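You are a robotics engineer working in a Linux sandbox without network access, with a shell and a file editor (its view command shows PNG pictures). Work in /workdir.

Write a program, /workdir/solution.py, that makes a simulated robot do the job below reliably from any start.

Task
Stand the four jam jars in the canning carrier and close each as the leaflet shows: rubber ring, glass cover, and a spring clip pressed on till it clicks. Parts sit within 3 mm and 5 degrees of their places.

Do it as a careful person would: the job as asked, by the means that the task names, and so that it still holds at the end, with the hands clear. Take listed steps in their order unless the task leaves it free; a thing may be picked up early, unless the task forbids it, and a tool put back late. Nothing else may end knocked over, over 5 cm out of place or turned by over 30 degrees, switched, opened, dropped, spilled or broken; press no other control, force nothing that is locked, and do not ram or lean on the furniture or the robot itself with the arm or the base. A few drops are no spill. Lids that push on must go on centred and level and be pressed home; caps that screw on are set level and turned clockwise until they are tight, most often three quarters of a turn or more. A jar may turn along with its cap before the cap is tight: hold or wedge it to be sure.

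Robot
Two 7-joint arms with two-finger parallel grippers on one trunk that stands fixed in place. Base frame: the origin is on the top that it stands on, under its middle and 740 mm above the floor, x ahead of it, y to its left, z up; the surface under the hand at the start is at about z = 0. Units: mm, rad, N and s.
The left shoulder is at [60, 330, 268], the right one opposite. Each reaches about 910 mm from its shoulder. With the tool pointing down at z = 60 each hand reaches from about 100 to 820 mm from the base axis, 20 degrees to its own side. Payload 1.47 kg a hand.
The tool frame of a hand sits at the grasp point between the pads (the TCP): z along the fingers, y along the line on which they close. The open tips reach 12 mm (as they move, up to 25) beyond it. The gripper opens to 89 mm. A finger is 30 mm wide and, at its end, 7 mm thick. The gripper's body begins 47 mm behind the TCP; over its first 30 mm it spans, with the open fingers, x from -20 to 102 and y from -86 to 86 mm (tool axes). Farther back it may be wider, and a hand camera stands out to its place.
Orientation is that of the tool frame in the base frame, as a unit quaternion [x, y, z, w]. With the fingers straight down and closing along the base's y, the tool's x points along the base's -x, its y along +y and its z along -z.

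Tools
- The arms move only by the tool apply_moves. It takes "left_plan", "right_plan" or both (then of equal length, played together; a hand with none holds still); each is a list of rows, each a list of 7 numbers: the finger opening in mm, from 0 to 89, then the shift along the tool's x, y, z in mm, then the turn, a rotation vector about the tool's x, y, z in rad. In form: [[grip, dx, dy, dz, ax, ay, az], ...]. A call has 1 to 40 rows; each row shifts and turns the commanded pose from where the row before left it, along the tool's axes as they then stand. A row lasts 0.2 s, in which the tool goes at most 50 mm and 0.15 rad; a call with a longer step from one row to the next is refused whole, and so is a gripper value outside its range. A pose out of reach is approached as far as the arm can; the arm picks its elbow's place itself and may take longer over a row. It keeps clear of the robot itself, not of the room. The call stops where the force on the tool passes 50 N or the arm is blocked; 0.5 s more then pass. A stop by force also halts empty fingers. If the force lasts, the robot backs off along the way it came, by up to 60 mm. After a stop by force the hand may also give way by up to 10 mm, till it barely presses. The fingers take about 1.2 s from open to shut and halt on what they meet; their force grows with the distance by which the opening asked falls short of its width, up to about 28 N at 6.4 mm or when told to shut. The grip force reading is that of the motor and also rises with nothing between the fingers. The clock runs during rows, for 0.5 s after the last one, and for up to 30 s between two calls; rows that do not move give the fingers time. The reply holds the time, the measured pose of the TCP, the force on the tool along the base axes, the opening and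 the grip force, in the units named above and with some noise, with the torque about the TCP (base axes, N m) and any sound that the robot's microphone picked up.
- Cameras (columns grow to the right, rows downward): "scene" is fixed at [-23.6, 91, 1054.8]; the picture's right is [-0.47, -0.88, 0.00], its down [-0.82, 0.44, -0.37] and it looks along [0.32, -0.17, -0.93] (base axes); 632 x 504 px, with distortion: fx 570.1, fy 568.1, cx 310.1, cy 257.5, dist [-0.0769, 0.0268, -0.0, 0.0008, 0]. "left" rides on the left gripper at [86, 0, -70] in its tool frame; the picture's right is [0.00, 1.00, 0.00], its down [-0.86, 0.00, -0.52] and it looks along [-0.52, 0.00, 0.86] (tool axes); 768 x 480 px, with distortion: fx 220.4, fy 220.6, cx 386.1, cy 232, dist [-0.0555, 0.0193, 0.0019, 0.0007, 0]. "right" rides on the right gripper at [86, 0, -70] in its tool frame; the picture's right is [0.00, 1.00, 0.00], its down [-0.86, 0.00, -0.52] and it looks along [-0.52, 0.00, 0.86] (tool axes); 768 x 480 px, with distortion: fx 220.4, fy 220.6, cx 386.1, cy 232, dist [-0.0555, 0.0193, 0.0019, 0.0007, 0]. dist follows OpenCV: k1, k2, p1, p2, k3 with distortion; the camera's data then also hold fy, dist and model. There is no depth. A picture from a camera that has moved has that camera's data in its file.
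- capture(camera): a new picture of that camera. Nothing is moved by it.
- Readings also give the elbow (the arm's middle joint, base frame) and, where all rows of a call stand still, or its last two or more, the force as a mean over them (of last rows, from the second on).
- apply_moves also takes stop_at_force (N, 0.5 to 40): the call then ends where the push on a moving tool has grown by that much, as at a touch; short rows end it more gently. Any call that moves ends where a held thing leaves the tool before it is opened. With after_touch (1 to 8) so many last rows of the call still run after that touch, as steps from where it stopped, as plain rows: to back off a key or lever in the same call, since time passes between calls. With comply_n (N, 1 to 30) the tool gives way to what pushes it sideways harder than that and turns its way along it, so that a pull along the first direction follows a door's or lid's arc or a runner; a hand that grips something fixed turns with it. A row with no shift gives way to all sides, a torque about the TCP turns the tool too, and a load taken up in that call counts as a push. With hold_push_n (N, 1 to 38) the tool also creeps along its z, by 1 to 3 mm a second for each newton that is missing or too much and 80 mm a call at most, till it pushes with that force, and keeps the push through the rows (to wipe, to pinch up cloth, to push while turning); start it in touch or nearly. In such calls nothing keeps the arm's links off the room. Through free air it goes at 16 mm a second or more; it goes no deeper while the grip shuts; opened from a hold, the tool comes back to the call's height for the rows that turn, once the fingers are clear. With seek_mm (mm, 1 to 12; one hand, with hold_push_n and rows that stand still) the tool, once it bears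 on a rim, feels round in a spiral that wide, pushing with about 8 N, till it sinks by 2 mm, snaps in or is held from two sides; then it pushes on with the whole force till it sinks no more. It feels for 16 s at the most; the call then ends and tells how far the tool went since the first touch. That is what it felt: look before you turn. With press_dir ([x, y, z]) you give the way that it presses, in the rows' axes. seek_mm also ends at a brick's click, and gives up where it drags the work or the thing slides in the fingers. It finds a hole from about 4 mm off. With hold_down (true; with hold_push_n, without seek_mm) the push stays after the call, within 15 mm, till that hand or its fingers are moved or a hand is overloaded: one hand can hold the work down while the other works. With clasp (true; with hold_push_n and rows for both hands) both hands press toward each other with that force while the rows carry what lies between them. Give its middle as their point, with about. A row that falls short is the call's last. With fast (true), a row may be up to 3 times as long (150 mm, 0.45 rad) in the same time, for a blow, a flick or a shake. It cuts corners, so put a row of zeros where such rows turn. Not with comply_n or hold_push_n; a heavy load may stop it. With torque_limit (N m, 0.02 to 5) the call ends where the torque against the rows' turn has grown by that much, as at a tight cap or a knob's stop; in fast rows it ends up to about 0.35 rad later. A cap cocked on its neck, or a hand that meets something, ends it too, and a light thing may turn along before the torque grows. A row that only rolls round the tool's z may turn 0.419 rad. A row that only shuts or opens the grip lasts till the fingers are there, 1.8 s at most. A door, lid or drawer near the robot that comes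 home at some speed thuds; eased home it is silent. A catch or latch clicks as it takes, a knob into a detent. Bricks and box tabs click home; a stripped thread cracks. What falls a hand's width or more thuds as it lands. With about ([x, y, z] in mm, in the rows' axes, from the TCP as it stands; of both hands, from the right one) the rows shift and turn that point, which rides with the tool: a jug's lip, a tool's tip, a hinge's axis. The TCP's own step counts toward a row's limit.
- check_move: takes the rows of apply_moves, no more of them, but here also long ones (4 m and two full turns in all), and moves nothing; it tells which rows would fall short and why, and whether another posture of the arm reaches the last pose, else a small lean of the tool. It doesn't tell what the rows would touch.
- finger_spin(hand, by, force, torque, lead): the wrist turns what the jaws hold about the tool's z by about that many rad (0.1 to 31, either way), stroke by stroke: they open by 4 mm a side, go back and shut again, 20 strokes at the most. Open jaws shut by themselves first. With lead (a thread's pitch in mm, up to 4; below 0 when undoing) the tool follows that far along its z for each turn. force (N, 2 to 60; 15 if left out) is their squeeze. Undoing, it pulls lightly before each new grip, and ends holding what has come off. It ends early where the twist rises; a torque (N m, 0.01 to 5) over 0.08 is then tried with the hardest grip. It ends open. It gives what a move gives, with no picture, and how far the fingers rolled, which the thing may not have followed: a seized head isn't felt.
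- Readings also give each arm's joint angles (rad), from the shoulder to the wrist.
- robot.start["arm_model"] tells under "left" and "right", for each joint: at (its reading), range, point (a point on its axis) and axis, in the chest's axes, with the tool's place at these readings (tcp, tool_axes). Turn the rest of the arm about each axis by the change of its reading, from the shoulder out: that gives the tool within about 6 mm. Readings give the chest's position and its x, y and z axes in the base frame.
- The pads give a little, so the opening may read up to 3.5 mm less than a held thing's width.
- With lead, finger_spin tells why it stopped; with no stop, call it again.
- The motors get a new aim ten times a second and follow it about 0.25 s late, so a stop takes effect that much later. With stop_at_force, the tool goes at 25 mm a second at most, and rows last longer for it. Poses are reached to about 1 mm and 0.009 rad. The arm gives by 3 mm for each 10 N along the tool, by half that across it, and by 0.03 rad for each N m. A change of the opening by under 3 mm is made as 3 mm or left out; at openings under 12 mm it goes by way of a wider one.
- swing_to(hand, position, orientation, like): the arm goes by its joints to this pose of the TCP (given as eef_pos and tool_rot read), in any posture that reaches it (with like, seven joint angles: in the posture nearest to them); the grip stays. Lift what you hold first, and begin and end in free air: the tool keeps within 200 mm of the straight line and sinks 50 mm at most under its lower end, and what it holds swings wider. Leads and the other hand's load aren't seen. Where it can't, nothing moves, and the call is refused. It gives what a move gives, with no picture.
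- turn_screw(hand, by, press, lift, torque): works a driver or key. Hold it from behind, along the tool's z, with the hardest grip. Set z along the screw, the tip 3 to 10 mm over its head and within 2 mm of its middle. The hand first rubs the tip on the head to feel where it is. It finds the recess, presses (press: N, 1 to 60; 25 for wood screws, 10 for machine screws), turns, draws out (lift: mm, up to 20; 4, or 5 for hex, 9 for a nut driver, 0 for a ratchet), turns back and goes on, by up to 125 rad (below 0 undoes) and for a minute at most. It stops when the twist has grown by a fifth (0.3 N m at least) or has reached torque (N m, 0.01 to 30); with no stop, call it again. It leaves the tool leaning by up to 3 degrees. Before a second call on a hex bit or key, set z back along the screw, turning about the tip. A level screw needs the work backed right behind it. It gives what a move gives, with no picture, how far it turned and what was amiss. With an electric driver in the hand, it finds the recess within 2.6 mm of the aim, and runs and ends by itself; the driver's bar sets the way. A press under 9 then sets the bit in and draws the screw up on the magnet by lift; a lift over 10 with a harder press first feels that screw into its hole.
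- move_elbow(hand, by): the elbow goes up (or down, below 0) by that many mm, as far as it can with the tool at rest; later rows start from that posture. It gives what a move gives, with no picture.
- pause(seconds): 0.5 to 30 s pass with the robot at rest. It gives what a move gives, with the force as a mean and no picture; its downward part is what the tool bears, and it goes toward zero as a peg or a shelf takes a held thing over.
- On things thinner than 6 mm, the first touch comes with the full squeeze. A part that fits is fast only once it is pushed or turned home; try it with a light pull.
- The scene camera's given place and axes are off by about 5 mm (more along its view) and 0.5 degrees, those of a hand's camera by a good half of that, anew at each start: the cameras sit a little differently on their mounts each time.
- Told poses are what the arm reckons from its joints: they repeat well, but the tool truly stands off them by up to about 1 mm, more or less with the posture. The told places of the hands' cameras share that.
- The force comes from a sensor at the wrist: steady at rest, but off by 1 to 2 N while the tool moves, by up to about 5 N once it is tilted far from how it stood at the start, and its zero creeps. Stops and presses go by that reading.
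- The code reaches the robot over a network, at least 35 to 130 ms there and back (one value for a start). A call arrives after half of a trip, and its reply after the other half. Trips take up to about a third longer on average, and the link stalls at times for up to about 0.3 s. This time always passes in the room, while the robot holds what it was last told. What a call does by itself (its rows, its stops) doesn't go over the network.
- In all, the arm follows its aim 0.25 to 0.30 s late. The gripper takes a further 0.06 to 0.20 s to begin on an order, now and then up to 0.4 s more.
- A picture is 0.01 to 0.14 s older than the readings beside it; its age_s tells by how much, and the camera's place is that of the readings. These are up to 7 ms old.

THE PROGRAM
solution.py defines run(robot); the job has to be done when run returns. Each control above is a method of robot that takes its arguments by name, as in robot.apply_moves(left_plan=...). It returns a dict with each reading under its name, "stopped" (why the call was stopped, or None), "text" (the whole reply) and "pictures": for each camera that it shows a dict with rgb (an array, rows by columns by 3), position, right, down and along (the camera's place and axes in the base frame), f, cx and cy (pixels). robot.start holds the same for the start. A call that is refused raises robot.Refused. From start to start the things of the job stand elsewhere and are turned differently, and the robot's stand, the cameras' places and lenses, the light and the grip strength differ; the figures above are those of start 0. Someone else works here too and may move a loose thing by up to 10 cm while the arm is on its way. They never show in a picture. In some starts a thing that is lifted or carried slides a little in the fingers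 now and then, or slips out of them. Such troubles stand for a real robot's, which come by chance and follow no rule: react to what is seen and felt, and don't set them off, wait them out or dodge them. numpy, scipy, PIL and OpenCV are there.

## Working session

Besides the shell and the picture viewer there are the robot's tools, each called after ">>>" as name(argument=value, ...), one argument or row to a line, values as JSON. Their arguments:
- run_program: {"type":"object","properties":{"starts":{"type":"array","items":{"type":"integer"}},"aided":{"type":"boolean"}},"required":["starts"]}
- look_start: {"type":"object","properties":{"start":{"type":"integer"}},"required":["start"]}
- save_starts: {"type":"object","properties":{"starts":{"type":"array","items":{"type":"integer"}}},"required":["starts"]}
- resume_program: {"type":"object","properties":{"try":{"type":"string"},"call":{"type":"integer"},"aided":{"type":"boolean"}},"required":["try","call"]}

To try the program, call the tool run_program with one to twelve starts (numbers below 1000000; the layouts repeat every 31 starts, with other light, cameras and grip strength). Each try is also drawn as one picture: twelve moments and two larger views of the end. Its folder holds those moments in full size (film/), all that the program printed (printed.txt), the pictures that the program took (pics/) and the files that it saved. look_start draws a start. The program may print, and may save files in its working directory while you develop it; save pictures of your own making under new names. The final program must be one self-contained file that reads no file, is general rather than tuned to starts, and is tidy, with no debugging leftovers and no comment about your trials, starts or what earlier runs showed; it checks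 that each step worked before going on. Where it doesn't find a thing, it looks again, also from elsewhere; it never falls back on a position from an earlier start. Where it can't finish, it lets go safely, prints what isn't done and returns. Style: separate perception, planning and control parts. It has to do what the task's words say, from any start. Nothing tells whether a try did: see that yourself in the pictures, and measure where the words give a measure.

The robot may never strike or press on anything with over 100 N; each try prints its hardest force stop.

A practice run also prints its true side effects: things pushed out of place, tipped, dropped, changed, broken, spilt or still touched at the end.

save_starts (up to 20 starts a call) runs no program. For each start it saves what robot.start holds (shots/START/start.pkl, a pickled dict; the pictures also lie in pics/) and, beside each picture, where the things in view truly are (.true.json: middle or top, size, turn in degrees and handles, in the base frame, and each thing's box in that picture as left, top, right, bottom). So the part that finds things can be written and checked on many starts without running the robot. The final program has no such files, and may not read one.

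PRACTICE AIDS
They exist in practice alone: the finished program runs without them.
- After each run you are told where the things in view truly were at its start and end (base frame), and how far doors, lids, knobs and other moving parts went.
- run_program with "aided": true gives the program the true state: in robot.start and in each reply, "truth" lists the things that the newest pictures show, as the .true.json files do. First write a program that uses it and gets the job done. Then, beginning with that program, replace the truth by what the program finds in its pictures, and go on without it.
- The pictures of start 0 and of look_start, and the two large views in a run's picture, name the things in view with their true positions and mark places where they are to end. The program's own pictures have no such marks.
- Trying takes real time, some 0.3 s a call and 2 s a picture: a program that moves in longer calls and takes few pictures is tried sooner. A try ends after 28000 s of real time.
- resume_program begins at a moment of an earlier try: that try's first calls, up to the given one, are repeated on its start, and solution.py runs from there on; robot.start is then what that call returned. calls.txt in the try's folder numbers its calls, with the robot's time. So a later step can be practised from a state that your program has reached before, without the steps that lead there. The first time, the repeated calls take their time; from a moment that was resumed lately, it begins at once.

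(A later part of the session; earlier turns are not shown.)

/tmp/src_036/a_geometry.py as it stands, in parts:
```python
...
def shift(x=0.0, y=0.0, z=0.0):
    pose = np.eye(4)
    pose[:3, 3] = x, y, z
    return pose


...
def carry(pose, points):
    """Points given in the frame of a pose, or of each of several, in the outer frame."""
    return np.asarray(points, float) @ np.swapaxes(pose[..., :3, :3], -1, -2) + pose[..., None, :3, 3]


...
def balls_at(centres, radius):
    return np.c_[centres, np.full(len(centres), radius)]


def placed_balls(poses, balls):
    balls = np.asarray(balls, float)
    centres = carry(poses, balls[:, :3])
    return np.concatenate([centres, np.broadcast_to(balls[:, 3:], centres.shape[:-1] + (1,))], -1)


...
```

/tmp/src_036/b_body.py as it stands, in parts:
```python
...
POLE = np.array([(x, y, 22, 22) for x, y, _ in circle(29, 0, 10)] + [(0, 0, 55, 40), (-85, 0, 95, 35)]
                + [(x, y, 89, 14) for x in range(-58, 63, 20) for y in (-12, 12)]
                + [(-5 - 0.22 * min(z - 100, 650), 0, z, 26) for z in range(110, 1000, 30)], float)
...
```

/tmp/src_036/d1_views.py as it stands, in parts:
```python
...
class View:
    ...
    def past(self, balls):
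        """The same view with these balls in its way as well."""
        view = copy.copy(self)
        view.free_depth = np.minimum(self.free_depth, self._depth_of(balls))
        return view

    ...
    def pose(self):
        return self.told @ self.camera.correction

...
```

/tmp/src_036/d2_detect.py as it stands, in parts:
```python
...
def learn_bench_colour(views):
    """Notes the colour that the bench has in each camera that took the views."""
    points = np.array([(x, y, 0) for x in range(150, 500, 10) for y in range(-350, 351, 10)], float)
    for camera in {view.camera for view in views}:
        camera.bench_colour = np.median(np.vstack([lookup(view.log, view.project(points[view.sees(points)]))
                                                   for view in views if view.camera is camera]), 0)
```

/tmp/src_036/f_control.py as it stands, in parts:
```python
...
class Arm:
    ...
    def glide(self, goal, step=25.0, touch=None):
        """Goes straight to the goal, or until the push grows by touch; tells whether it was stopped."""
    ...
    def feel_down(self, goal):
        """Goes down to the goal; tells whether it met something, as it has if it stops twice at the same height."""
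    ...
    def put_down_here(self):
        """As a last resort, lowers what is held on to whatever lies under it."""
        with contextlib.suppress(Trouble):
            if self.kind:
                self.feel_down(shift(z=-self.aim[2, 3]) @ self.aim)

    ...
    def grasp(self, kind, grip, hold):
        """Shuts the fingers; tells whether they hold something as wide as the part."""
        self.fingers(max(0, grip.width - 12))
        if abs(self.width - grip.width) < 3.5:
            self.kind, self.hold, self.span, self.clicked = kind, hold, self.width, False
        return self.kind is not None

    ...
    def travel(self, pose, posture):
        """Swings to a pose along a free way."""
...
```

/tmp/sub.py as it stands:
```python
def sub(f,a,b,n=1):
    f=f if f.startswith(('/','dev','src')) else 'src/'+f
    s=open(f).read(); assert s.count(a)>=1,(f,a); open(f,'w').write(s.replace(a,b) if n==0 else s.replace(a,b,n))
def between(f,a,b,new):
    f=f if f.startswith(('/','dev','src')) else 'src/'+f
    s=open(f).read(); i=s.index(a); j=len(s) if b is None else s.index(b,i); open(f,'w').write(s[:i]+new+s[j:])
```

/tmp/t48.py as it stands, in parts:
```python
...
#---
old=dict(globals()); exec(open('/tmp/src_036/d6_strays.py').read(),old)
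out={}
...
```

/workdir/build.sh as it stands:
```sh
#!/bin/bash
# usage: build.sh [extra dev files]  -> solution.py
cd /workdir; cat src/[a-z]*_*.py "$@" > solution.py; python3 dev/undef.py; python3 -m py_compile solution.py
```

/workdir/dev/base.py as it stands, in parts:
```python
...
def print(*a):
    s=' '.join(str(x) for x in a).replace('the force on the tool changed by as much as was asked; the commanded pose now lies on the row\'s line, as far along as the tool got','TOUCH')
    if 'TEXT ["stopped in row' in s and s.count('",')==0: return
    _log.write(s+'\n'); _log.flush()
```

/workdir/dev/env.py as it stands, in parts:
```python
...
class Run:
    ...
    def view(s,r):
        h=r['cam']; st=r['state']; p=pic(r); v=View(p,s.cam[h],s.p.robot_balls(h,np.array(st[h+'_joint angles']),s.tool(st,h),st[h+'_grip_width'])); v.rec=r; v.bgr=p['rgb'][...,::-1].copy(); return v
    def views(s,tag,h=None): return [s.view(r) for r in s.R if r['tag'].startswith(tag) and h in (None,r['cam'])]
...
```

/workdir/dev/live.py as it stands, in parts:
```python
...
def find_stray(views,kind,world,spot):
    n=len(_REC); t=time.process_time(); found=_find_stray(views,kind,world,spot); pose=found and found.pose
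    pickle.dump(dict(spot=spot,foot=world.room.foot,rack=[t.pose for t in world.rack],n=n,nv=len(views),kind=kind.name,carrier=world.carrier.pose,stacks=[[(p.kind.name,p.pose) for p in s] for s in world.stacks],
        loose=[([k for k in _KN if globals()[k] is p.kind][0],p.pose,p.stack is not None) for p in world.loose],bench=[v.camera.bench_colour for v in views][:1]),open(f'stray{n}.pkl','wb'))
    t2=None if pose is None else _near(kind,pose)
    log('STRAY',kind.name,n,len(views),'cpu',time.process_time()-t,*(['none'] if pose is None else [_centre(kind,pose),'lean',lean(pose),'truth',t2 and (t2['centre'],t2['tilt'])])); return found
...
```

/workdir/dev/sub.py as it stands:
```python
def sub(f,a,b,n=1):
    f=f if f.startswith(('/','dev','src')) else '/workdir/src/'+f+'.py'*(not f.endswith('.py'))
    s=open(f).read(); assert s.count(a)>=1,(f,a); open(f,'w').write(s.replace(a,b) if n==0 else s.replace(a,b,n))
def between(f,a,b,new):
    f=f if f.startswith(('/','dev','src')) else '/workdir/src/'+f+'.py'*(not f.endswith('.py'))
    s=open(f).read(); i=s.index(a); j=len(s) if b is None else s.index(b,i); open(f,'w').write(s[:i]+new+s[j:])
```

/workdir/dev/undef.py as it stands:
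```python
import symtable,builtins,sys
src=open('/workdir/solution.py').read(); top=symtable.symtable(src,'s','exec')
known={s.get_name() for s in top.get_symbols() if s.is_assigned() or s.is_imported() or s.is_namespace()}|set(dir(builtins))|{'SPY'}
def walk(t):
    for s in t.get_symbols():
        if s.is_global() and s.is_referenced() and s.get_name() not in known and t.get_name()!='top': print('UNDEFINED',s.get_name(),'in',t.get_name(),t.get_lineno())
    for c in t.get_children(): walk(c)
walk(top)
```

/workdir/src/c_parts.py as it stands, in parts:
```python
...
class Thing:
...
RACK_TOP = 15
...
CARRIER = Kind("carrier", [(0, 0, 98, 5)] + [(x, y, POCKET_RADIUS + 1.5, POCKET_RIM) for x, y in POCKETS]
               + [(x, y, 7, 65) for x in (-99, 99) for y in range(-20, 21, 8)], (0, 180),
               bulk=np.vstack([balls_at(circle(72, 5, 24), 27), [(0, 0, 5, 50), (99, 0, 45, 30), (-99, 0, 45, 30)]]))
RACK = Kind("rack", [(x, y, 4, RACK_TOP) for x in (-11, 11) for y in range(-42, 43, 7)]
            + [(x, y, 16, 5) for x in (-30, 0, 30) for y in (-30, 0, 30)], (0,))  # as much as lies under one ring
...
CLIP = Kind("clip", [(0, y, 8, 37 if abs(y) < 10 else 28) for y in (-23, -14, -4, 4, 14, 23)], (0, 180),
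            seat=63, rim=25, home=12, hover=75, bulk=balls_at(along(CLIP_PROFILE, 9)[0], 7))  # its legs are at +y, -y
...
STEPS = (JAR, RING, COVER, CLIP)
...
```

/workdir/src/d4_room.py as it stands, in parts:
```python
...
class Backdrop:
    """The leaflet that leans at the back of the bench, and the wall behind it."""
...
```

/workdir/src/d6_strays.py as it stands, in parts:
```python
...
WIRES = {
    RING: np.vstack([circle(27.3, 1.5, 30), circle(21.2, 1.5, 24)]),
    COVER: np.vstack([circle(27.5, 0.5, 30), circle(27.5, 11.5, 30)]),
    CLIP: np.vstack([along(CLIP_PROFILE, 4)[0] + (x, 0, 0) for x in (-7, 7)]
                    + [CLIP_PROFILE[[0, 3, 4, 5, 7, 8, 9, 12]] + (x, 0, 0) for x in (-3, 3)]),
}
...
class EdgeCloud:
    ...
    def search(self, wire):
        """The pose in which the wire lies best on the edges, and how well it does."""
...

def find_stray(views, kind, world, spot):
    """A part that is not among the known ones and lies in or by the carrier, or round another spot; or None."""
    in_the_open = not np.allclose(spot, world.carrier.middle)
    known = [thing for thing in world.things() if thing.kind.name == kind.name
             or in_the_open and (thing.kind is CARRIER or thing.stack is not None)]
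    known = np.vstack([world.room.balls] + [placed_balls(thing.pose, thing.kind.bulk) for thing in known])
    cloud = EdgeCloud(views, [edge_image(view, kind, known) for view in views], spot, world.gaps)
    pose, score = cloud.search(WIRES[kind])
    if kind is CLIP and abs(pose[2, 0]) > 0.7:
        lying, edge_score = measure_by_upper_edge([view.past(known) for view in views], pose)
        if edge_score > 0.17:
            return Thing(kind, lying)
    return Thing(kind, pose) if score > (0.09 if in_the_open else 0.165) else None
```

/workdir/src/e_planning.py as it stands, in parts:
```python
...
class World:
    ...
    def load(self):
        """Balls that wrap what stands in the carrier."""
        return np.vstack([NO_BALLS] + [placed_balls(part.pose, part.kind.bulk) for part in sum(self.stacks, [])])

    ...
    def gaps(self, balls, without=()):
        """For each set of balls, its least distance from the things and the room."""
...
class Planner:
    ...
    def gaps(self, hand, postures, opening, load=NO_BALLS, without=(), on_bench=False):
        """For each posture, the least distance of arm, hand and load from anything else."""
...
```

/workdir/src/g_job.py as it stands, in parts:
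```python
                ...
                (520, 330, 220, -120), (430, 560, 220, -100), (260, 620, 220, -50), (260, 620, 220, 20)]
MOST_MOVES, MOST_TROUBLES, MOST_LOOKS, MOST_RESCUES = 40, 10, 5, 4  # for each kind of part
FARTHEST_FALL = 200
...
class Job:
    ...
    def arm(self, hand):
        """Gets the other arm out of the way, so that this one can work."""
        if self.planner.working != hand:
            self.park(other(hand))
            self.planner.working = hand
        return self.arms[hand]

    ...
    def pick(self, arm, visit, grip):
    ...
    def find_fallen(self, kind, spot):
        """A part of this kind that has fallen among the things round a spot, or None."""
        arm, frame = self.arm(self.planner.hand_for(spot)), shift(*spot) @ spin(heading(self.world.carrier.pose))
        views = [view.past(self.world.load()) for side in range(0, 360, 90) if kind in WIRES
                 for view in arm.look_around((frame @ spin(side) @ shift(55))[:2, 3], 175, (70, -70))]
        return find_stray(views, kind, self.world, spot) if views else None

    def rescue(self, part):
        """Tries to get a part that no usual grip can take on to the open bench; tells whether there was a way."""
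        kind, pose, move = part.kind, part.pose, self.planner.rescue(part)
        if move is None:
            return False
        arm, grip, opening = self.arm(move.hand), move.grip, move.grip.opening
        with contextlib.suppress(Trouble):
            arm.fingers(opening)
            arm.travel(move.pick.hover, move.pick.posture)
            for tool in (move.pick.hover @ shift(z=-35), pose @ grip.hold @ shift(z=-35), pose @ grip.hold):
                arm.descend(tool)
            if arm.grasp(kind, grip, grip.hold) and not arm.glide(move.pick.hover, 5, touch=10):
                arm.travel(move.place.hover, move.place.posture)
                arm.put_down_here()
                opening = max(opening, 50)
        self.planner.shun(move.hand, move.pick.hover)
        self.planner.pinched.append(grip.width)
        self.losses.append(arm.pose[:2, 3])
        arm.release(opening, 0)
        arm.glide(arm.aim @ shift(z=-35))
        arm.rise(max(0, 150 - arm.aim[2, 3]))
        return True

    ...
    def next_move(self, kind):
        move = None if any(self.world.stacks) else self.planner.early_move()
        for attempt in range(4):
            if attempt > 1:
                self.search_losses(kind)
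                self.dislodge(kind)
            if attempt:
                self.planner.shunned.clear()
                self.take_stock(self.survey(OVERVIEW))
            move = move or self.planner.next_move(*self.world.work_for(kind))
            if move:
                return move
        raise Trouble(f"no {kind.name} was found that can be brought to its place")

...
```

```bash
cd /workdir; cat src/f_control.py; sed -n 1,110p src/d1_views.py
```

```text
# ======================================================================================
# Control
# ======================================================================================

# Along the tool's x and y. Looking down at a slant, the camera tends to see a place a little too far along x.
NUDGES = [(x - 0.5, y) for x, y in ((0, 0), (-1.2, 0), (1.4, 0), (-0.5, 1.2), (-0.5, -1.2), (0.7, 1.2), (0.7, -1.2),
                                    (-2.6, 0), (2.8, 0))]
SIDEWAYS_GIVE = 0.15  # of the arm, in mm for each N
TOUCH = 0.8  # the least force that the arm at rest feels for sure, in N


class Trouble(Exception):
    """A step did not go as planned; it may be tried again after a fresh look."""


class Replan(Trouble):
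    """A move cannot be made as planned, but nothing on the bench has gone astray."""


class Arm:
    """The motions and readings of one arm."""

    def __init__(self, robot, hand, planner):
        self.robot, self.hand, self.planner, self.chain = robot, hand, planner, planner.chains[hand]
        self.reading = robot.start
        self.aim, self.opening = self.pose, min(self.width, 88.0)  # what arm and fingers were last told
        self.station = self.pose  # where the last swing was to go
        self.kind = self.hold = self.span = None  # what the hand holds, how, and how wide that is
        self.nudges = {}  # for each kind of part, the nudge that took the last one home
        self.clicked = False  # whether a click has been heard since the part was taken
        self.camera = HandCamera(robot.start["pictures"][hand], self.pose)

    def _read(self, name):
        return np.array(self.reading[f"{self.hand}_{name}"], float)

    @property
    def pose(self):
        return rigid(self._read("eef_pos"), Rotation.from_quat(self._read("tool_rot")))

    @property
    def posture(self):
        return self._read("joint angles")

    @property
    def width(self):
        return float(self._read("grip_width"))

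    @property
    def force(self):
        return self._read("contact_force")

    def _take(self, reading):
        """Takes in the reply to a move, and tells whether the move was stopped."""
        self.reading, stop = reading, reading["stopped"] or ""
        self.clicked |= any(sound in str(reading.get("heard")) for sound in ("snap", "click"))
        if stop:
            self.aim = self.pose
        if self.kind and ("left the tool" in stop or self.width < self.span - 6.5):
            name, self.kind, self.hold = self.kind.name, None, None
            raise Trouble(f"a {name} slipped out of the fingers")
        return bool(stop)

    def _play(self, rows, **options):
        return any(self._take(self.robot.apply_moves(**{f"{self.hand}_plan": rows[first:first + 40]}, **options))
                   for first in range(0, len(rows), 40))

    def glide(self, goal, step=25.0, touch=None):
        """Goes straight to the goal, or until the push grows by touch; tells whether it was stopped."""
        way = inv(self.aim) @ goal
        turn = Rotation.from_matrix(way[:3, :3]).as_rotvec()
        count = int(max(np.linalg.norm(way[:3, 3]) / step, np.linalg.norm(turn) / 0.1)) + 1
        rows = [[self.opening, *Rotation.from_rotvec(-turn * row / count).apply(way[:3, 3] / count).tolist(),
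                 *(turn / count).tolist()] for row in range(count)]
        self.aim = goal
        return self._play(rows, **({"stop_at_force": touch} if touch else {}))

    def feel_down(self, goal):
        """Goes down to the goal; tells whether it met something, as it has if it stops twice at the same height."""
        last = np.inf
        while self.glide(goal, 5, touch=4):
            if self.pose[2, 3] > last - 1:
                return True
            last = self.pose[2, 3]
        return False

    def descend(self, goal):
        """Goes down to a goal that should be in free air."""
        if self.feel_down(goal) and self.pose[2, 3] > goal[2, 3] + 2.5:
            raise Trouble("the hand met something on its way down")
        if np.linalg.norm(self.pose[:3, 3] - goal[:3, 3]) > 4.5:
            self.aim = self.pose
            self.planner.shun(self.hand, self.station)
            raise Replan("the arm fell short of its goal")

    def set_down(self, goal, beyond=0, firmly=2.5):
        """Lowers a part bit by bit until it stands, or a little past the goal; gives how far over the goal it is.

        Where the part meets a slope, the hand gives way to the side.
        """
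        rest, height, aside = self.force, self.aim[2, 3] - goal[2, 3], np.zeros(2)
        while self.pose[2, 3] > goal[2, 3] - beyond and height > -beyond - 4:
            *sideways, load = self.force - rest
            on_slope = np.hypot(*sideways) > max(TOUCH, load / 2)
            if load > firmly + 3 * on_slope:
                break
            aside += 2 * SIDEWAYS_GIVE * on_slope * np.array(sideways)
            height -= 1.5 if load < TOUCH else 0.3 if on_slope else 0.7
            if self.glide(shift(*aside, height) @ goal):
                raise Trouble("the hand met something on its way down")
        return self.pose[2, 3] - goal[2, 3]

    def put_down_here(self):
        """As a last resort, lowers what is held on to whatever lies under it."""
        with contextlib.suppress(Trouble):
            if self.kind:
                self.feel_down(shift(z=-self.aim[2, 3]) @ self.aim)

    def feel_home(self, goal):
        """Puts the held part on its place, and tries a little to each side until it is home; tells whether it is."""
        kind = self.kind
        for x, y in sorted(NUDGES, key=lambda nudge: nudge != self.nudges.get(kind)):
            nudged = beside(goal, x, y)
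            self.glide(shift(z=kind.rim + 3) @ nudged)
            if kind is RING:
                home = self.hook_on(nudged @ inv(self.hold))
            else:
                home = self.set_down(nudged, beyond=3) < kind.home and (kind is not CLIP or self.press())
            if home:
                self.nudges[kind] = x, y
                return True
            self.glide(shift(z=kind.rim + 3) @ nudged)
        return False

    def hook_on(self, seat):
        """Dips a ring's far side behind the jar's neck and draws it back till it touches there, which centres it.

        Then lowers its tab, and tells whether the ring has come down all round.
        """
        def give_way(ring):
            nonlocal seat
            self.glide(seat @ ring @ self.hold)
            push = self.force - rest
            if np.hypot(*push[:2]) > TOUCH:
                seat = shift(*1.5 * SIDEWAYS_GIVE * push[:2]) @ seat
            return push @ seat[:3, :3]

        self.glide(seat @ dipped(3.5, RING.rim + 2) @ self.hold)
        self.settle()
        rest = self.force
        height = 2 + self.set_down(seat @ dipped(3.5, 1) @ self.hold, firmly=TOUCH)
        for lead in np.arange(3.5, -2, -0.75):
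            if give_way(dipped(lead, height))[0] > TOUCH:
                break
        return (all(give_way(dipped(lead, height, dip))[2] < 2 * TOUCH for dip in range(12, -1, -2))
                and self.set_down(seat @ shift(lead) @ self.hold) < RING.home)

    def press(self):
        """Pushes straight down, bit by bit, as hard as it may; then eases off, and tells whether a click was heard."""
        start, spot, rest = self.aim, self.pose[:2, 3], self.force - (0, 0, 2.5)
        depth, push, aside = 0, np.zeros(3), np.zeros(2)
        while not self.clicked and depth < 36 and push[2] < 46:
            step = 2 if push[2] < 40 else 0.7
            aside *= (depth + 2 + step) / (depth + 2)
            depth += step
            if self.glide(shift(*aside, -depth) @ start):
                break
            # Under load the arm bends away sideways, the more the harder it pushes; the aim makes up for that.
            push = self.force - rest
            aside += 0.8 * (spot - self.pose[:2, 3] + SIDEWAYS_GIVE * push[:2])
        self.glide(shift(z=self.pose[2, 3] - start[2, 3]) @ start, step=3)
        self.settle()
        return self.clicked

    def rise(self, height):
        self.glide(shift(z=height) @ self.aim, step=15)

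    def settle(self):
        self._play([[self.opening, 0, 0, 0, 0, 0, 0]] * 2)

    def fingers(self, opening):
        self.opening = float(opening)
        self.settle()

    def grasp(self, kind, grip, hold):
        """Shuts the fingers; tells whether they hold something as wide as the part."""
        self.fingers(max(0, grip.width - 12))
        if abs(self.width - grip.width) < 3.5:
            self.kind, self.hold, self.span, self.clicked = kind, hold, self.width, False
        return self.kind is not None

    def release(self, opening, rise):
        self.kind = self.hold = None
        self.fingers(opening)
        self.rise(rise)

    def _swing(self, pose, posture, splits=2):
        """One swing; one that the arm turns down is tried in halves."""
        try:
            reading = self.robot.swing_to(hand=self.hand, position=pose[:3, 3].tolist(), like=posture.tolist(),
                                          orientation=Rotation.from_matrix(pose[:3, :3]).as_quat().tolist())
        except self.robot.Refused as refusal:
            if not splits:
                raise Replan(f"the arm refused a swing ({refusal})") from refusal
            halfway = (self.posture + posture) / 2
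            self._swing(self.chain.forward(halfway[None])[0][0], halfway, splits - 1)
            self._swing(pose, posture, splits - 1)
        else:
            self.aim = pose
            if self._take(reading):
                raise Trouble("the arm was stopped in a swing")

    def travel(self, pose, posture):
        """Swings to a pose along a free way."""
        self.station = pose
        route = self.planner.route(self.hand, self.posture, posture, self.width, self.kind, self.hold)
        try:
            if route is None:
                raise Replan("there is no free way for the arm")
            stations = np.vstack([np.linspace(a, b, int(np.abs(b - a)[:4].max() / 1.1) + 2)[1:]
                                  for a, b in zip(route, route[1:])])
            for tool, station in zip([*self.chain.forward(stations)[0][:-1], pose], stations):
                self._swing(tool, station)
        except Trouble:
            self.planner.shun(self.hand, pose)
            raise
        self.settle()

    def look_from(self, poses):
        """The view from one of the poses, or None if the hand can get to none of them."""
        viewpoint = self.planner.viewpoint(self.hand, poses, self.width)
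        if viewpoint is None:
            return None
        try:
            self.travel(*viewpoint)
        except Trouble:
            return None
        return self.look()

    def look_around(self, spot, height, turns):
        """Views of a spot from near by."""
        views = (self.look_from(self.planner.vantages(self.hand, spot, height, turn)) for turn in turns)
        return [view for view in views if view]

    def look(self):
        picture = self.robot.capture(camera=self.hand)["pictures"][self.hand]
        return View(picture, self.camera, self.planner.robot_balls(self.hand, self.posture, self.pose, self.width))


# ======================================================================================
# Perception
# ======================================================================================

def told_pose(picture):
    axes = np.transpose([picture["right"], picture["down"], picture["along"]])
    return rigid(picture["position"], Rotation.from_matrix(axes))


def blur(image, sigma):
    return cv2.GaussianBlur(image, (0, 0), sigma)


def lookup(image, pixels):
    """An image's values at pixels given as an array of (column, row)."""
    flat = np.asarray(pixels, np.float32).reshape(-1, 2)
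    padded = np.resize(flat, (len(flat) // 1024 + 1, 1024, 2))
    values = cv2.remap(image, padded, None, cv2.INTER_LINEAR, borderMode=cv2.BORDER_REPLICATE)
    return values.reshape(-1, *image.shape[2:])[:len(flat)].reshape(np.shape(pixels)[:-1] + image.shape[2:])


class HandCamera:
    """A hand's camera: its lens, where it is told to sit, and the correction found for that."""
    COARSE = 3

    def __init__(self, picture, tool):
        self.mount = inv(tool) @ told_pose(picture)
        self.correction = np.eye(4)
        self.bench_colour = None
        self.focus = np.array([picture["f"], picture.get("fy", picture["f"])])
        self.middle = np.array([picture["cx"], picture["cy"]])
        self.distortion = np.array(picture.get("dist", np.zeros(5)), float)
        self.size = np.array(picture["rgb"].shape[1::-1])
        pixels = np.stack(np.meshgrid(*(np.arange(0.0, side, self.COARSE) for side in self.size)), -1)
        self.coarse_rays = self.rays(pixels.reshape(-1, 2)).reshape(*pixels.shape[:2], 3).astype(np.float32)

    def rays(self, pixels):
        flat = cv2.undistortPoints(((pixels - self.middle) / self.focus)[:, None], np.eye(3), self.distortion)[:, 0]
        rays = np.c_[flat, np.ones(len(flat))]
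        return rays / np.linalg.norm(rays, axis=1, keepdims=True)

    def pixels(self, points):
        """Where points given in the camera's frame appear."""
        x, y = np.moveaxis(np.clip(points[..., :2] / np.maximum(points[..., 2:], 1), -3, 3), -1, 0)
        k1, k2, p1, p2, k3 = self.distortion
        r2 = x * x + y * y
        scale = 1 + r2 * (k1 + r2 * (k2 + r2 * k3))
        bent = np.stack([x * scale + 2 * p1 * x * y + p2 * (r2 + 2 * x * x),
                         y * scale + 2 * p2 * x * y + p1 * (r2 + 2 * y * y)], -1)
        return bent * self.focus + self.middle


class View:
    """A picture, with the balls of the robot that stand in its way."""

    def __init__(self, picture, camera, in_the_way):
        self.camera, self.told = camera, told_pose(picture)
        self.log = np.log(picture["rgb"].astype(np.float32) + 6)
        self.brightness = self.log.mean(2)
        self.free_depth = self._depth_of(in_the_way)

    def _depth_of(self, balls):
        centres = carry(inv(self.pose), balls[:, :3]).astype(np.float32)
        radii = (1.1 * balls[:, 3] + 1).astype(np.float32)
        depth = np.full(self.camera.coarse_rays.shape[:2], 1e4, np.float32)
        for centre, radius in zip(centres, radii):
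            if centre @ centre > 45 ** 2:
                along = self.camera.coarse_rays @ centre
                np.minimum(depth, along, out=depth, where=(along > 0) & (centre @ centre - along ** 2 < radius ** 2))
        return depth

    def past(self, balls):
        """The same view with these balls in its way as well."""
        view = copy.copy(self)
        view.free_depth = np.minimum(self.free_depth, self._depth_of(balls))
        return view

    def covered_by(self, balls):
        """The pixels in which these balls would show."""
        return cv2.resize(self._depth_of(balls), tuple(self.camera.size), interpolation=cv2.INTER_NEAREST) < 1e4

    def silhouette(self, points):
        """For each pixel, how much of it the convex body with these corners would fill."""
        corners = cv2.convexHull(np.int32(np.round(16 * self.project(points))))
        return cv2.fillConvexPoly(np.zeros(self.brightness.shape, np.uint8), corners, 255, cv2.LINE_AA, 4) / 255

    @property
    def pose(self):
        return self.told @ self.camera.correction

    @property
    def tool(self):
        return self.told @ inv(self.camera.mount)

    def project(self, points):
        pose = self.pose
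        return self.camera.pixels((points - pose[:3, 3]) @ pose[:3, :3])

    def sees(self, points):
        pixels = self.project(points)
        inside = ((pixels > 3) & (pixels < self.camera.size - 4)).all(-1)
        return inside & (np.linalg.norm(points - self.pose[:3, 3], axis=-1)
                         < lookup(self.free_depth, pixels / self.camera.COARSE))


# ---- the carrier, whose pattern of holes also serves to calibrate the hands' cameras

HOLES = np.vstack([circle(94.5 * (0.16 * ring - 0.04 - 0.02 * (ring == 6)), 5.8, 6 * ring) for ring in range(1, 7)])
```

```bash
cd /workdir; cp -r src /tmp/src_040; cat > /tmp/e1.py <<'EOF'
exec(open('/workdir/dev/sub.py').read())
sub('d6_strays','''def find_stray(views, kind, world, spot):''','''def find_stray(views, kind, world, spot, robot):''')
sub('d6_strays','''    known = np.vstack([world.room.balls] + [placed_balls(thing.pose, thing.kind.bulk) for thing in known])''',
'''    known = np.vstack([robot, world.room.balls] + [placed_balls(thing.pose, thing.kind.bulk) for thing in known])''')
sub('g_job','''        return find_stray(views, kind, self.world, spot) if views else None''',
'''        return find_stray(views, kind, self.world, spot, np.vstack([POLE, self.planner.keep_out])) if views else None''')
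sub('g_job','''MOST_MOVES, MOST_TROUBLES, MOST_LOOKS, MOST_RESCUES = 40, 10, 5, 4  # for each kind of part''',
'''MOST_MOVES, MOST_TROUBLES, MOST_LOOKS, MOST_RESCUES = 48, 16, 5, 4  # for each kind of part''')
sub('g_job','''        for attempt in range(4):''','''        for attempt in range(6):''')
sub('g_job','''            if arm.grasp(kind, grip, grip.hold) and not arm.glide(move.pick.hover, 5, touch=10):
                arm.travel(move.place.hover, move.place.posture)
                arm.put_down_here()
                opening = max(opening, 50)
''','''            if arm.grasp(kind, grip, grip.hold) and not arm.feel_way(move.pick.hover, touch=10):
                arm.travel(move.place.hover, move.place.posture)
                opening = max(opening, 50)
        arm.put_down_here()
''')
sub('f_control','''    def feel_down(self, goal):
        """Goes down to the goal; tells whether it met something, as it has if it stops twice at the same height."""
        last = np.inf
        while self.glide(goal, 5, touch=4):
            if self.pose[2, 3] > last - 1:
                return True
            last = self.pose[2, 3]
        return False
''','''    def feel_way(self, goal, touch=4):
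        """Goes up or down to the goal; tells whether it met something, as it has if it stops twice at one height."""
        last = np.inf
        while self.glide(goal, 5, touch):
            left = abs(self.pose[2, 3] - goal[2, 3])
            if left > last - 1:
                return True
            last = left
        return False
''')
sub('f_control','''if self.feel_down(goal) and''','''if self.feel_way(goal) and''')
sub('f_control','''self.feel_down(shift(z=-self.aim''','''self.feel_way(shift(z=-self.aim''')
EOF
python3 /tmp/e1.py; grep -n "feel_down\|find_stray" src/*.py dev/*.py; cat /tmp/t48.py | head -50; ls runs/040_start301/
```

```text
src/d6_strays.py:80:def find_stray(views, kind, world, spot, robot):
src/g_job.py:298:        return find_stray(views, kind, self.world, spot, np.vstack([POLE, self.planner.keep_out])) if views else None
dev/live.py:67:_find_stray=find_stray
dev/live.py:68:def find_stray(views,kind,world,spot):
dev/live.py:69:    n=len(_REC); t=time.process_time(); found=_find_stray(views,kind,world,spot); pose=found and found.pose
dev/t_pinch.py:7:    if c not in P: P[c]=find_stray([v.past(w.load()) for v in V],kind,w); pickle.dump(P,open('/tmp/poses.pkl','wb'))
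dev/t_sclip.py:9:    find_stray(V,kind,w); pose,s=SC; t0=time.time(); m=X.p.rescue(Thing(kind,pose)) if len(c)==2 and s>0.1 else None
exec(open('/workdir/dev/env.py').read())
import json,shutil
run='038_start229'
for h in HANDS:
    for e in ('png','json'): shutil.copy(f'/workdir/runs/036_start229/pics/000_{h}.{e}',f'/workdir/runs/{run}/pics/000_{h}.{e}')
X=Run(run); S0=pickle.load(open('/workdir/dev/s229.pkl','rb')); w,p=X.w,X.p
for h in HANDS: X.cam[h].bench_colour=S0['bench'][h]
def load(n):
    S=pickle.load(open(f'/workdir/runs/{run}/stray{n}.pkl','rb')); K={k.name:k for k in STEPS}
    w.room=Backdrop(S['foot']); w.carrier=Thing(CARRIER,S['carrier']); w.rack=[Thing(RACK,q) for q in S['rack']]
    for st,s in zip(w.stacks,S['stacks']): st[:]=[Thing(K[k],q,stack=st) for k,q in s]
    w.on_bench+=[np.array(x) for x in S0['on_bench']]
    return [X.view(r).past(w.load()) for r in X.R[n-S['nv']:n]],S['spot']
def show(V,pose,f=3):
    ims=[]
    for v in V:
        P=v.project(carry(pose,WIRES[CLIP])); c=P.mean(0).round(); im=zoom(cv2.getRectSubPix(v.bgr,(111,111),tuple(map(float,c))),f); im=(255*(im/255.)**0.7).astype(np.uint8)
        for q in (P-c+55.5)*f-0.5: cv2.circle(im,(int(q[0]*16),int(q[1]*16)),14,(0,255,255),-1,cv2.LINE_AA,4)
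        ims.append(im)
    return ims
#---
old=dict(globals()); exec(open('/tmp/src_036/d6_strays.py').read(),old)
out={}
for n in (172,192,303):
    V,spot=load(n)
    known=np.vstack([w.room.balls]+[placed_balls(t.pose,t.kind.bulk) for t in w.things() if t.kind.name=='clip'])
    for name,ei in (('old',old['edge_image']),('new',edge_image)):
        pose,s=EdgeCloud(V,[ei(v,CLIP,known) for v in V],spot,w.gaps).search(WIRES[CLIP]); out[n,name]=pose
        print(n,name,round(float(s),3),carry(pose,[(0,0,18.5),(0,0,36.5)]).round(1).tolist(),lean(pose),flush=True)
    if n==172: grid(show(V[:6],out[n,'new'])+show(V[:6],out[n,'old']),4,'a.png')
pickle.dump(out,open('/tmp/t48.pkl','wb'))
cal.pkl
calls.txt
film
film.png
log.txt
notes.pkl
pics
printed.txt
rec.pkl
solution.py
start.pkl
stray262.pkl
stray382.pkl
stray459.pkl
stray482.pkl
stray516.pkl
stray524.pkl
stray578.pkl
stray623.pkl
stray652.pkl
stray672.pkl
stray692.pkl
stray699.pkl
stray707.pkl
stray711.pkl
stray731.pkl
```

```bash
cd /workdir; sed -n 60,80p dev/live.py; cat /tmp/t51.py | head -30; grep -h "^STRAY" runs/040_start30*/log.txt | cut -c1-200 | head -70
```

```text
    SPY.forces.append(r[a.hand+'_contact_force'][2]); return old(a,r)
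def run(robot):
    global SPY
    SPY=Spy(robot); SPY.tag='survey'; SPY.forces=[]; pickle.dump({k:v for k,v in robot.start.items() if k!='pictures'},open('start.pkl','wb'))
    try: _run(SPY)
    except Exception: log(traceback.format_exc()); print(traceback.format_exc()[-600:])
    log('END cpu',time.process_time())
_find_stray=find_stray
def find_stray(views,kind,world,spot):
    n=len(_REC); t=time.process_time(); found=_find_stray(views,kind,world,spot); pose=found and found.pose
    pickle.dump(dict(spot=spot,foot=world.room.foot,rack=[t.pose for t in world.rack],n=n,nv=len(views),kind=kind.name,carrier=world.carrier.pose,stacks=[[(p.kind.name,p.pose) for p in s] for s in world.stacks],
        loose=[([k for k in _KN if globals()[k] is p.kind][0],p.pose,p.stack is not None) for p in world.loose],bench=[v.camera.bench_colour for v in views][:1]),open(f'stray{n}.pkl','wb'))
    t2=None if pose is None else _near(kind,pose)
    log('STRAY',kind.name,n,len(views),'cpu',time.process_time()-t,*(['none'] if pose is None else [_centre(kind,pose),'lean',lean(pose),'truth',t2 and (t2['centre'],t2['tilt'])])); return found
@_wrap(EdgeCloud,'search')
def _(old,c,wire):
    r=old(c,wire); log('   cloud',r[1],r[0][:3,3]); return r
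@_wrap(Planner,'rescue')
def _(old,p,part):
    t=time.process_time(); m=old(p,part); log('RESCUE',*([m.hand,'w',m.grip.width,'lean',180-lean(m.pick.hover),'cost',m.cost] if m else ['none']),'cpu',time.process_time()-t); return m
@_wrap(Arm,'grasp')
exec(open('/workdir/dev/env.py').read())
X=Run('040_start304'); learn_bench_colour(X.views('survey')[:12])
N=pickle.load(open('/workdir/runs/040_start304/notes.pkl','rb'))
C=[n for n in N if n['kind']=='CLIP' and n['nv']==3 and abs(n['guess'][2,3]-63)<1]
ims=[]
for n in C:
    V=[X.view(r) for r in X.R[n['rec']-2:n['rec']+1]]; pose=n['pose']
    spots,colour,pc,least=SIGNS[CLIP]; sp=carry(pose,spots)
    col=np.vstack([lookup(v.log,v.project(sp))[v.sees(sp)]-v.camera.bench_colour for v in V])
    print(n['rec'],pose[:2,3],round(n['score'],2),np.percentile(col@colour,[10,25,50]),np.percentile(col@GREEN,[50,75]))
    if n['score']>0.3 and len(ims)<6: ims+=[overlay(v,OUTLINES[CLIP],pose,3,70) for v in V]
grid(ims,3,'a.png')
STRAY clip 279 8 cpu 25.25 [302.18, 69.63, 24.5] lean 166.66 truth ([299.0, 67.0, 24.0], 180)
STRAY clip 262 8 cpu 26.93 [239.85, -226.15, 19.26] lean 146.06 truth ([130.0, -104.0, 82.0], 0)
STRAY clip 382 8 cpu 20.17 [89.46, -277.44, 25.62] lean 159.48 truth ([129.0, -104.0, 82.0], 0)
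STRAY clip 459 8 cpu 18.48 [44.88, -41.01, 112.0] lean 109.97 truth ([130.0, -104.0, 82.0], 0)
STRAY clip 482 8 cpu 18.57 [80.48, -272.06, 27.77] lean 130.96 truth ([130.0, -104.0, 82.0], 0)
STRAY clip 516 3 cpu 18.16 [1.0, 30.06, 77.5] lean 17.55 truth ([130.0, -104.0, 82.0], 0)
STRAY clip 524 8 cpu 26.4 [369.18, -453.75, 19.88] lean 73.11 truth ([370.0, -453.0, 19.0], 69)
STRAY clip 578 8 cpu 20.01 none
STRAY clip 623 8 cpu 21.34 none
STRAY clip 652 7 cpu 20.82 [-45.26, -102.26, 18.45] lean 171.88 truth ([-45.0, -99.0, 19.0], 180)
STRAY clip 672 8 cpu 20.27 none
STRAY clip 692 1 cpu 17.43 [-8.3, -31.85, 102.45] lean 34.14 truth ([130.0, -104.0, 82.0], 0)
STRAY clip 699 7 cpu 26.58 [-28.4, -20.94, 112.23] lean 124.71 truth ([130.0, -104.0, 82.0], 0)
STRAY clip 707 8 cpu 20.71 none
STRAY clip 711 4 cpu 21.89 [-35.33, -17.05, 106.66] lean 121.41 truth ([130.0, -104.0, 82.0], 0)
STRAY clip 731 8 cpu 19.48 none
STRAY clip 172 8 cpu 27.43 [92.46, 278.81, 22.8] lean 145.83 truth ([94.0, -84.0, 7.0], 90)
STRAY clip 260 8 cpu 21.34 [92.23, 278.32, 24.27] lean 146.32 truth ([124.0, 111.0, 82.0], 0)
STRAY clip 312 8 cpu 21.07 [93.16, 279.02, 23.8] lean 147.38 truth ([124.0, 111.0, 82.0], 0)
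STRAY clip 382 8 cpu 18.08 [92.53, 279.4, 23.19] lean 146.76 truth ([235.0, 373.0, 7.0], 90)
STRAY clip 442 8 cpu 21.11 [92.92, 279.81, 22.82] lean 146.19 truth ([210.0, 201.0, 82.0], 0)
STRAY clip 472 8 cpu 20.83 [107.35, 286.1, 28.16] lean 123.21 truth ([210.0, 201.0, 82.0], 0)
STRAY clip 480 8 cpu 31.95 none
STRAY clip 488 8 cpu 19.72 none
STRAY clip 496 8 cpu 30.73 [348.06, -116.12, 16.83] lean 94.97 truth ([211.0, 114.0, 82.0], 0)
STRAY cover 122 8 cpu 18.61 none
STRAY cover 158 8 cpu 23.83 none
STRAY cover 182 8 cpu 26.84 [333.19, -208.64, 32.24] lean 86.61 truth ([333.0, -212.0, 12.0], 0)
STRAY cover 202 8 cpu 24.75 none
STRAY cover 226 8 cpu 24.63 [332.67, -211.77, 11.56] lean 179.72 truth ([333.0, -212.0, 12.0], 0)
STRAY cover 426 8 cpu 15.8 [318.02, -81.25, 82.7] lean 165.33 truth ([317.0, -82.0, 83.0], 12)
STRAY ring 476 8 cpu 17.84 none
STRAY clip 208 8 cpu 35.67 none
STRAY clip 294 8 cpu 27.55 none
STRAY clip 363 8 cpu 19.67 none
STRAY clip 402 8 cpu 15.47 none
STRAY clip 410 8 cpu 25.17 [304.57, -169.27, 18.34] lean 104.16 truth ([267.0, 81.0, 82.0], 0)
STRAY clip 185 8 cpu 27.35 [187.44, -74.26, 23.72] lean 176.85 truth ([187.0, -74.0, 24.0], 180)
STRAY clip 266 8 cpu 21.36 [187.45, -73.55, 23.85] lean 175.6 truth ([187.0, -74.0, 24.0], 180)
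STRAY clip 345 8 cpu 23.76 [186.04, -78.51, 24.1] lean 169.16 truth ([187.0, -74.0, 24.0], 180)
STRAY clip 399 8 cpu 18.98 [187.74, -73.59, 23.59] lean 175.47 truth ([187.0, -74.0, 24.0], 180)
STRAY clip 425 7 cpu 30.3 [40.41, 18.6, 102.19] lean 59.99 truth ([79.0, -35.0, 10.0], 97)
STRAY clip 433 8 cpu 18.32 none
STRAY clip 441 8 cpu 18.17 [44.15, -44.67, 102.19] lean 57.58 truth ([79.0, -35.0, 10.0], 97)
STRAY clip 464 8 cpu 20.45 [187.68, -73.71, 23.9] lean 175.77 truth ([187.0, -74.0, 24.0], 180)
STRAY clip 490 4 cpu 22.41 [77.56, -35.94, 9.55] lean 92.45 truth ([79.0, -35.0, 10.0], 97)
STRAY clip 497 7 cpu 27.04 [77.04, -36.02, 8.6] lean 88.82 truth ([79.0, -35.0, 10.0], 97)
STRAY clip 517 8 cpu 22.05 [186.55, -77.62, 24.27] lean 171.43 truth ([187.0, -74.0, 24.0], 180)
STRAY clip 562 8 cpu 20.83 [187.2, -74.13, 23.53] lean 176.17 truth ([187.0, -74.0, 24.0], 180)
STRAY clip 625 8 cpu 21.41 [185.51, -77.23, 24.34] lean 175.38 truth ([187.0, -74.0, 24.0], 180)
STRAY clip 676 8 cpu 21.26 [186.22, -78.29, 23.71] lean 170.96 truth ([187.0, -74.0, 24.0], 180)
STRAY clip 700 8 cpu 28.12 none
STRAY clip 708 8 cpu 24.18 none
STRAY clip 716 8 cpu 30.44 none
STRAY clip 720 4 cpu 18.03 [28.34, 65.75, 57.95] lean 132.54 truth ([144.0, -60.0, 82.0], 0)
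STRAY clip 740 8 cpu 20.39 [186.1, -78.16, 23.76] lean 170.11 truth ([187.0, -74.0, 24.0], 180)
STRAY clip 761 5 cpu 23.2 [-16.04, 15.19, 104.89] lean 125.33 truth ([144.0, -60.0, 82.0], 0)
STRAY clip 769 8 cpu 23.8 none
STRAY clip 777 8 cpu 24.68 none
STRAY clip 785 8 cpu 30.07 none
STRAY clip 805 8 cpu 21.95 [186.42, -78.05, 24.43] lean 169.85 truth ([187.0, -74.0, 24.0], 180)
STRAY cover 119 8 cpu 15.64 none
STRAY cover 162 8 cpu 18.84 none
STRAY cover 205 8 cpu 24.1 none
STRAY cover 229 8 cpu 27.32 none
STRAY cover 237 8 cpu 29.25 [330.4, -172.3, 31.82] lean 97.51 truth ([332.0, -175.0, 12.0], 0)
STRAY cover 257 8 cpu 23.64 none
STRAY cover 281 8 cpu 27.35 [330.14, -176.26, 11.65] lean 0.27 truth ([332.0, -175.0, 12.0], 0)
STRAY clip 440 8 cpu 27.06 none
STRAY clip 491 8 cpu 22.52 none
```

```bash
cd /workdir; sed -i 's/^def find_stray(views,kind,world,spot):/def find_stray(views,kind,world,spot,robot):/; s/found=_find_stray(views,kind,world,spot);/found=_find_stray(views,kind,world,spot,robot);/' dev/live.py; ./build.sh; cat dev/env.py; grep -c "^STRAY" runs/040_start30*/log.txt
cat > /tmp/t52.py <<'EOF'
exec(open('/workdir/dev/env.py').read())
import sys
for arg in sys.argv[1:]:
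    st,ns=arg.split(':'); run='040_start'+st
    X=Run(run); learn_bench_colour(X.views('survey')[:12]); w,p=X.w,X.p
    for n in map(int,ns.split(',')):
        S=pickle.load(open(f'/workdir/runs/{run}/stray{n}.pkl','rb')); K={k.name:k for k in STEPS}
        w.room=Backdrop(S['foot']); w.carrier=Thing(CARRIER,S['carrier']); w.rack=[Thing(RACK,q) for q in S['rack']]
        for s0,s in zip(w.stacks,S['stacks']): s0[:]=[Thing(K[k],q,stack=s0) for k,q in s]
        w.loose=[Thing(globals()[k],q) for k,q,_ in S['loose']]
        V=[X.view(r).past(w.load()) for r in X.R[n-S['nv']:n]]
        f=find_stray(V,K[S['kind']],w,S['spot'],np.vstack([POLE,p.keep_out]))
        print(st,n,len(V),np.round(S['spot']),None if f is None else carry(f.pose,[(0,0,18.5)]).round(1).tolist(),flush=True)
EOF
(python3 /tmp/t52.py 301:382,459,482,516,652,692,699,711 > /tmp/o1.txt 2>&1 &  python3 /tmp/t52.py 302:172,472 306:185,425,441,490,720,761 > /tmp/o2.txt 2>&1; wait); cat /tmp/o1.txt /tmp/o2.txt
```

```text
import os,glob,time,sys
os.chdir('/tmp'); sys.path[:0]=['/workdir/dev','/workdir']
from vw import grid,zoom
from data import *
exec(''.join(open(f).read() for f in sorted(glob.glob('/workdir/src/[a-z]*_*.py'))))
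exec(open('/workdir/dev/hooks.py').read())
DEBUG=False
np.set_printoptions(precision=2,suppress=True,linewidth=170)
class Run:
    def __init__(s,run):
        s.name=run; s.R=recs(run); s.start=start(run); s.w=World(); s.p=Planner(s.start,s.w)
        for h in HANDS: s.p.rest(h,s.p.parking[h][1])
        s.cam={h:HandCamera(pic(f'/workdir/runs/{run}/pics/000_{h}.png'),s.tool(s.start,h)) for h in HANDS}
        f=f'/workdir/runs/{run}/cal.pkl'
        if os.path.exists(f):
            for h,c in pickle.load(open(f,'rb')).items(): s.cam[h].correction=c
    def tool(s,st,h): return rigid(st[h+'_eef_pos'],Rotation.from_quat(st[h+'_tool_rot']))
    def view(s,r):
        h=r['cam']; st=r['state']; p=pic(r); v=View(p,s.cam[h],s.p.robot_balls(h,np.array(st[h+'_joint angles']),s.tool(st,h),st[h+'_grip_width'])); v.rec=r; v.bgr=p['rgb'][...,::-1].copy(); return v
    def views(s,tag,h=None): return [s.view(r) for r in s.R if r['tag'].startswith(tag) and h in (None,r['cam'])]
    def truth(s,tag='survey'):
        d={}
        for r in s.R:
            if r['tag'].startswith(tag):
                for t in r['truth'] or []: d[(t['name'],tuple(t['centre']))]=t
        return [t for t in map(from_truth,d.values()) if t]
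def runs(pat): return [os.path.basename(r) for r in sorted(glob.glob('/workdir/runs/'+pat))]
def overlay(v,outline,pose,f=3,half=60,col=(0,255,0)):
    g=Gauge(v,outline,pose,0.0001); P=v.project(carry(pose,g.inner)); c=v.project(carry(pose,outline[:,:3])).mean(0).round()
    im=zoom(cv2.getRectSubPix(v.bgr,(2*half+1,2*half+1),tuple(map(float,c))),f)
    for p in ((P-c+half+0.5)*f-0.5): cv2.circle(im,(int(p[0]*16),int(p[1]*16)),10,col,-1,cv2.LINE_AA,4)
    return im
def old(r,n):
    a,b=n.split('/'); L=pickle.load(open(f'/workdir/runs/{a}_start0/{b}.pkl','rb')); h=list(L['pictures'])[0]; p=L['pictures'][h]
    tool=told_pose(p)@inv(r.cam[h].mount); v=View(p,r.cam[h],placed_balls(tool,hand_balls(L.get(h+'_grip_width',60)))); v.bgr=p['rgb'][...,::-1].copy(); v.truth=L.get('truth'); return v
runs/040_start300/log.txt:1
runs/040_start301/log.txt:15
runs/040_start302/log.txt:9
runs/040_start303/log.txt:5
runs/040_start304/log.txt:2
runs/040_start305/log.txt:5
runs/040_start306/log.txt:24
runs/040_start307/log.txt:10
301 382 8 [ 164. -155.] None
301 459 8 [ 165. -155.] None
301 482 8 [ 165. -155.] None
301 516 3 [ 32. -50.] [[39.3, -56.6, 33.2]]
301 652 7 [  79. -114.] [[-46.9, -102.2, 18.0]]
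301 692 1 [ -47. -104.] [[69.0, 5.7, 107.1]]
301 699 7 [  79. -114.] [[44.2, 7.7, 113.8]]
301 711 4 [ 32. -50.] [[30.6, 64.2, 58.7]]
302 172 8 [166. 156.] None
302 472 8 [198. 242.] None
306 185 8 [190. -20.] [[187.4, -74.2, 23.8]]
306 425 7 [ 93. -16.] [[27.7, 22.2, 96.9]]
306 441 8 [ 171. -114.] None
306 490 4 [ 42. -47.] [[78.2, -36.1, 9.8]]
306 720 4 [ 42. -47.] [[28.4, 70.1, 52.0]]
306 761 5 [26. 70.] [[55.0, -43.7, 81.2]]
```

```bash
cd /workdir; cat > /tmp/e2.py <<'EOF'
exec(open('/workdir/dev/sub.py').read())
sub('d6_strays','''    pose, score = cloud.search(WIRES[kind])
    if kind is CLIP''','''    pose, score = cloud.search(WIRES[kind])
    wire = carry(pose, WIRES[kind])
    if wire[:, 2].min() > RACK_TOP + 3 and world.gaps(balls_at(wire, 0)[None])[0] > 8:  # nothing floats in the air
        return None
    if kind is CLIP''')
EOF
python3 /tmp/e2.py; ./build.sh; python3 dev/lint.py; grep -n '.\{121,\}' src/*.py
(python3 /tmp/t52.py 301:516,692,699,711 305:410 > /tmp/o1.txt 2>&1 &  python3 /tmp/t52.py 306:425,720,761 304:426 300:279 > /tmp/o2.txt 2>&1; wait); cat /tmp/o1.txt /tmp/o2.txt
```

```text
unused run
301 516 3 [ 32. -50.] [[39.3, -56.6, 33.2]]
301 692 1 [ -47. -104.] None
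301 699 7 [  79. -114.] None
301 711 4 [ 32. -50.] None
305 410 8 [ 327. -152.] [[304.7, -169.2, 18.0]]
306 425 7 [ 93. -16.] None
306 720 4 [ 42. -47.] None
306 761 5 [26. 70.] None
304 426 8 [269. -35.] [[321.2, -81.8, 94.5]]
300 279 8 [271.  -4.] [[302.3, 69.8, 24.3]]
```

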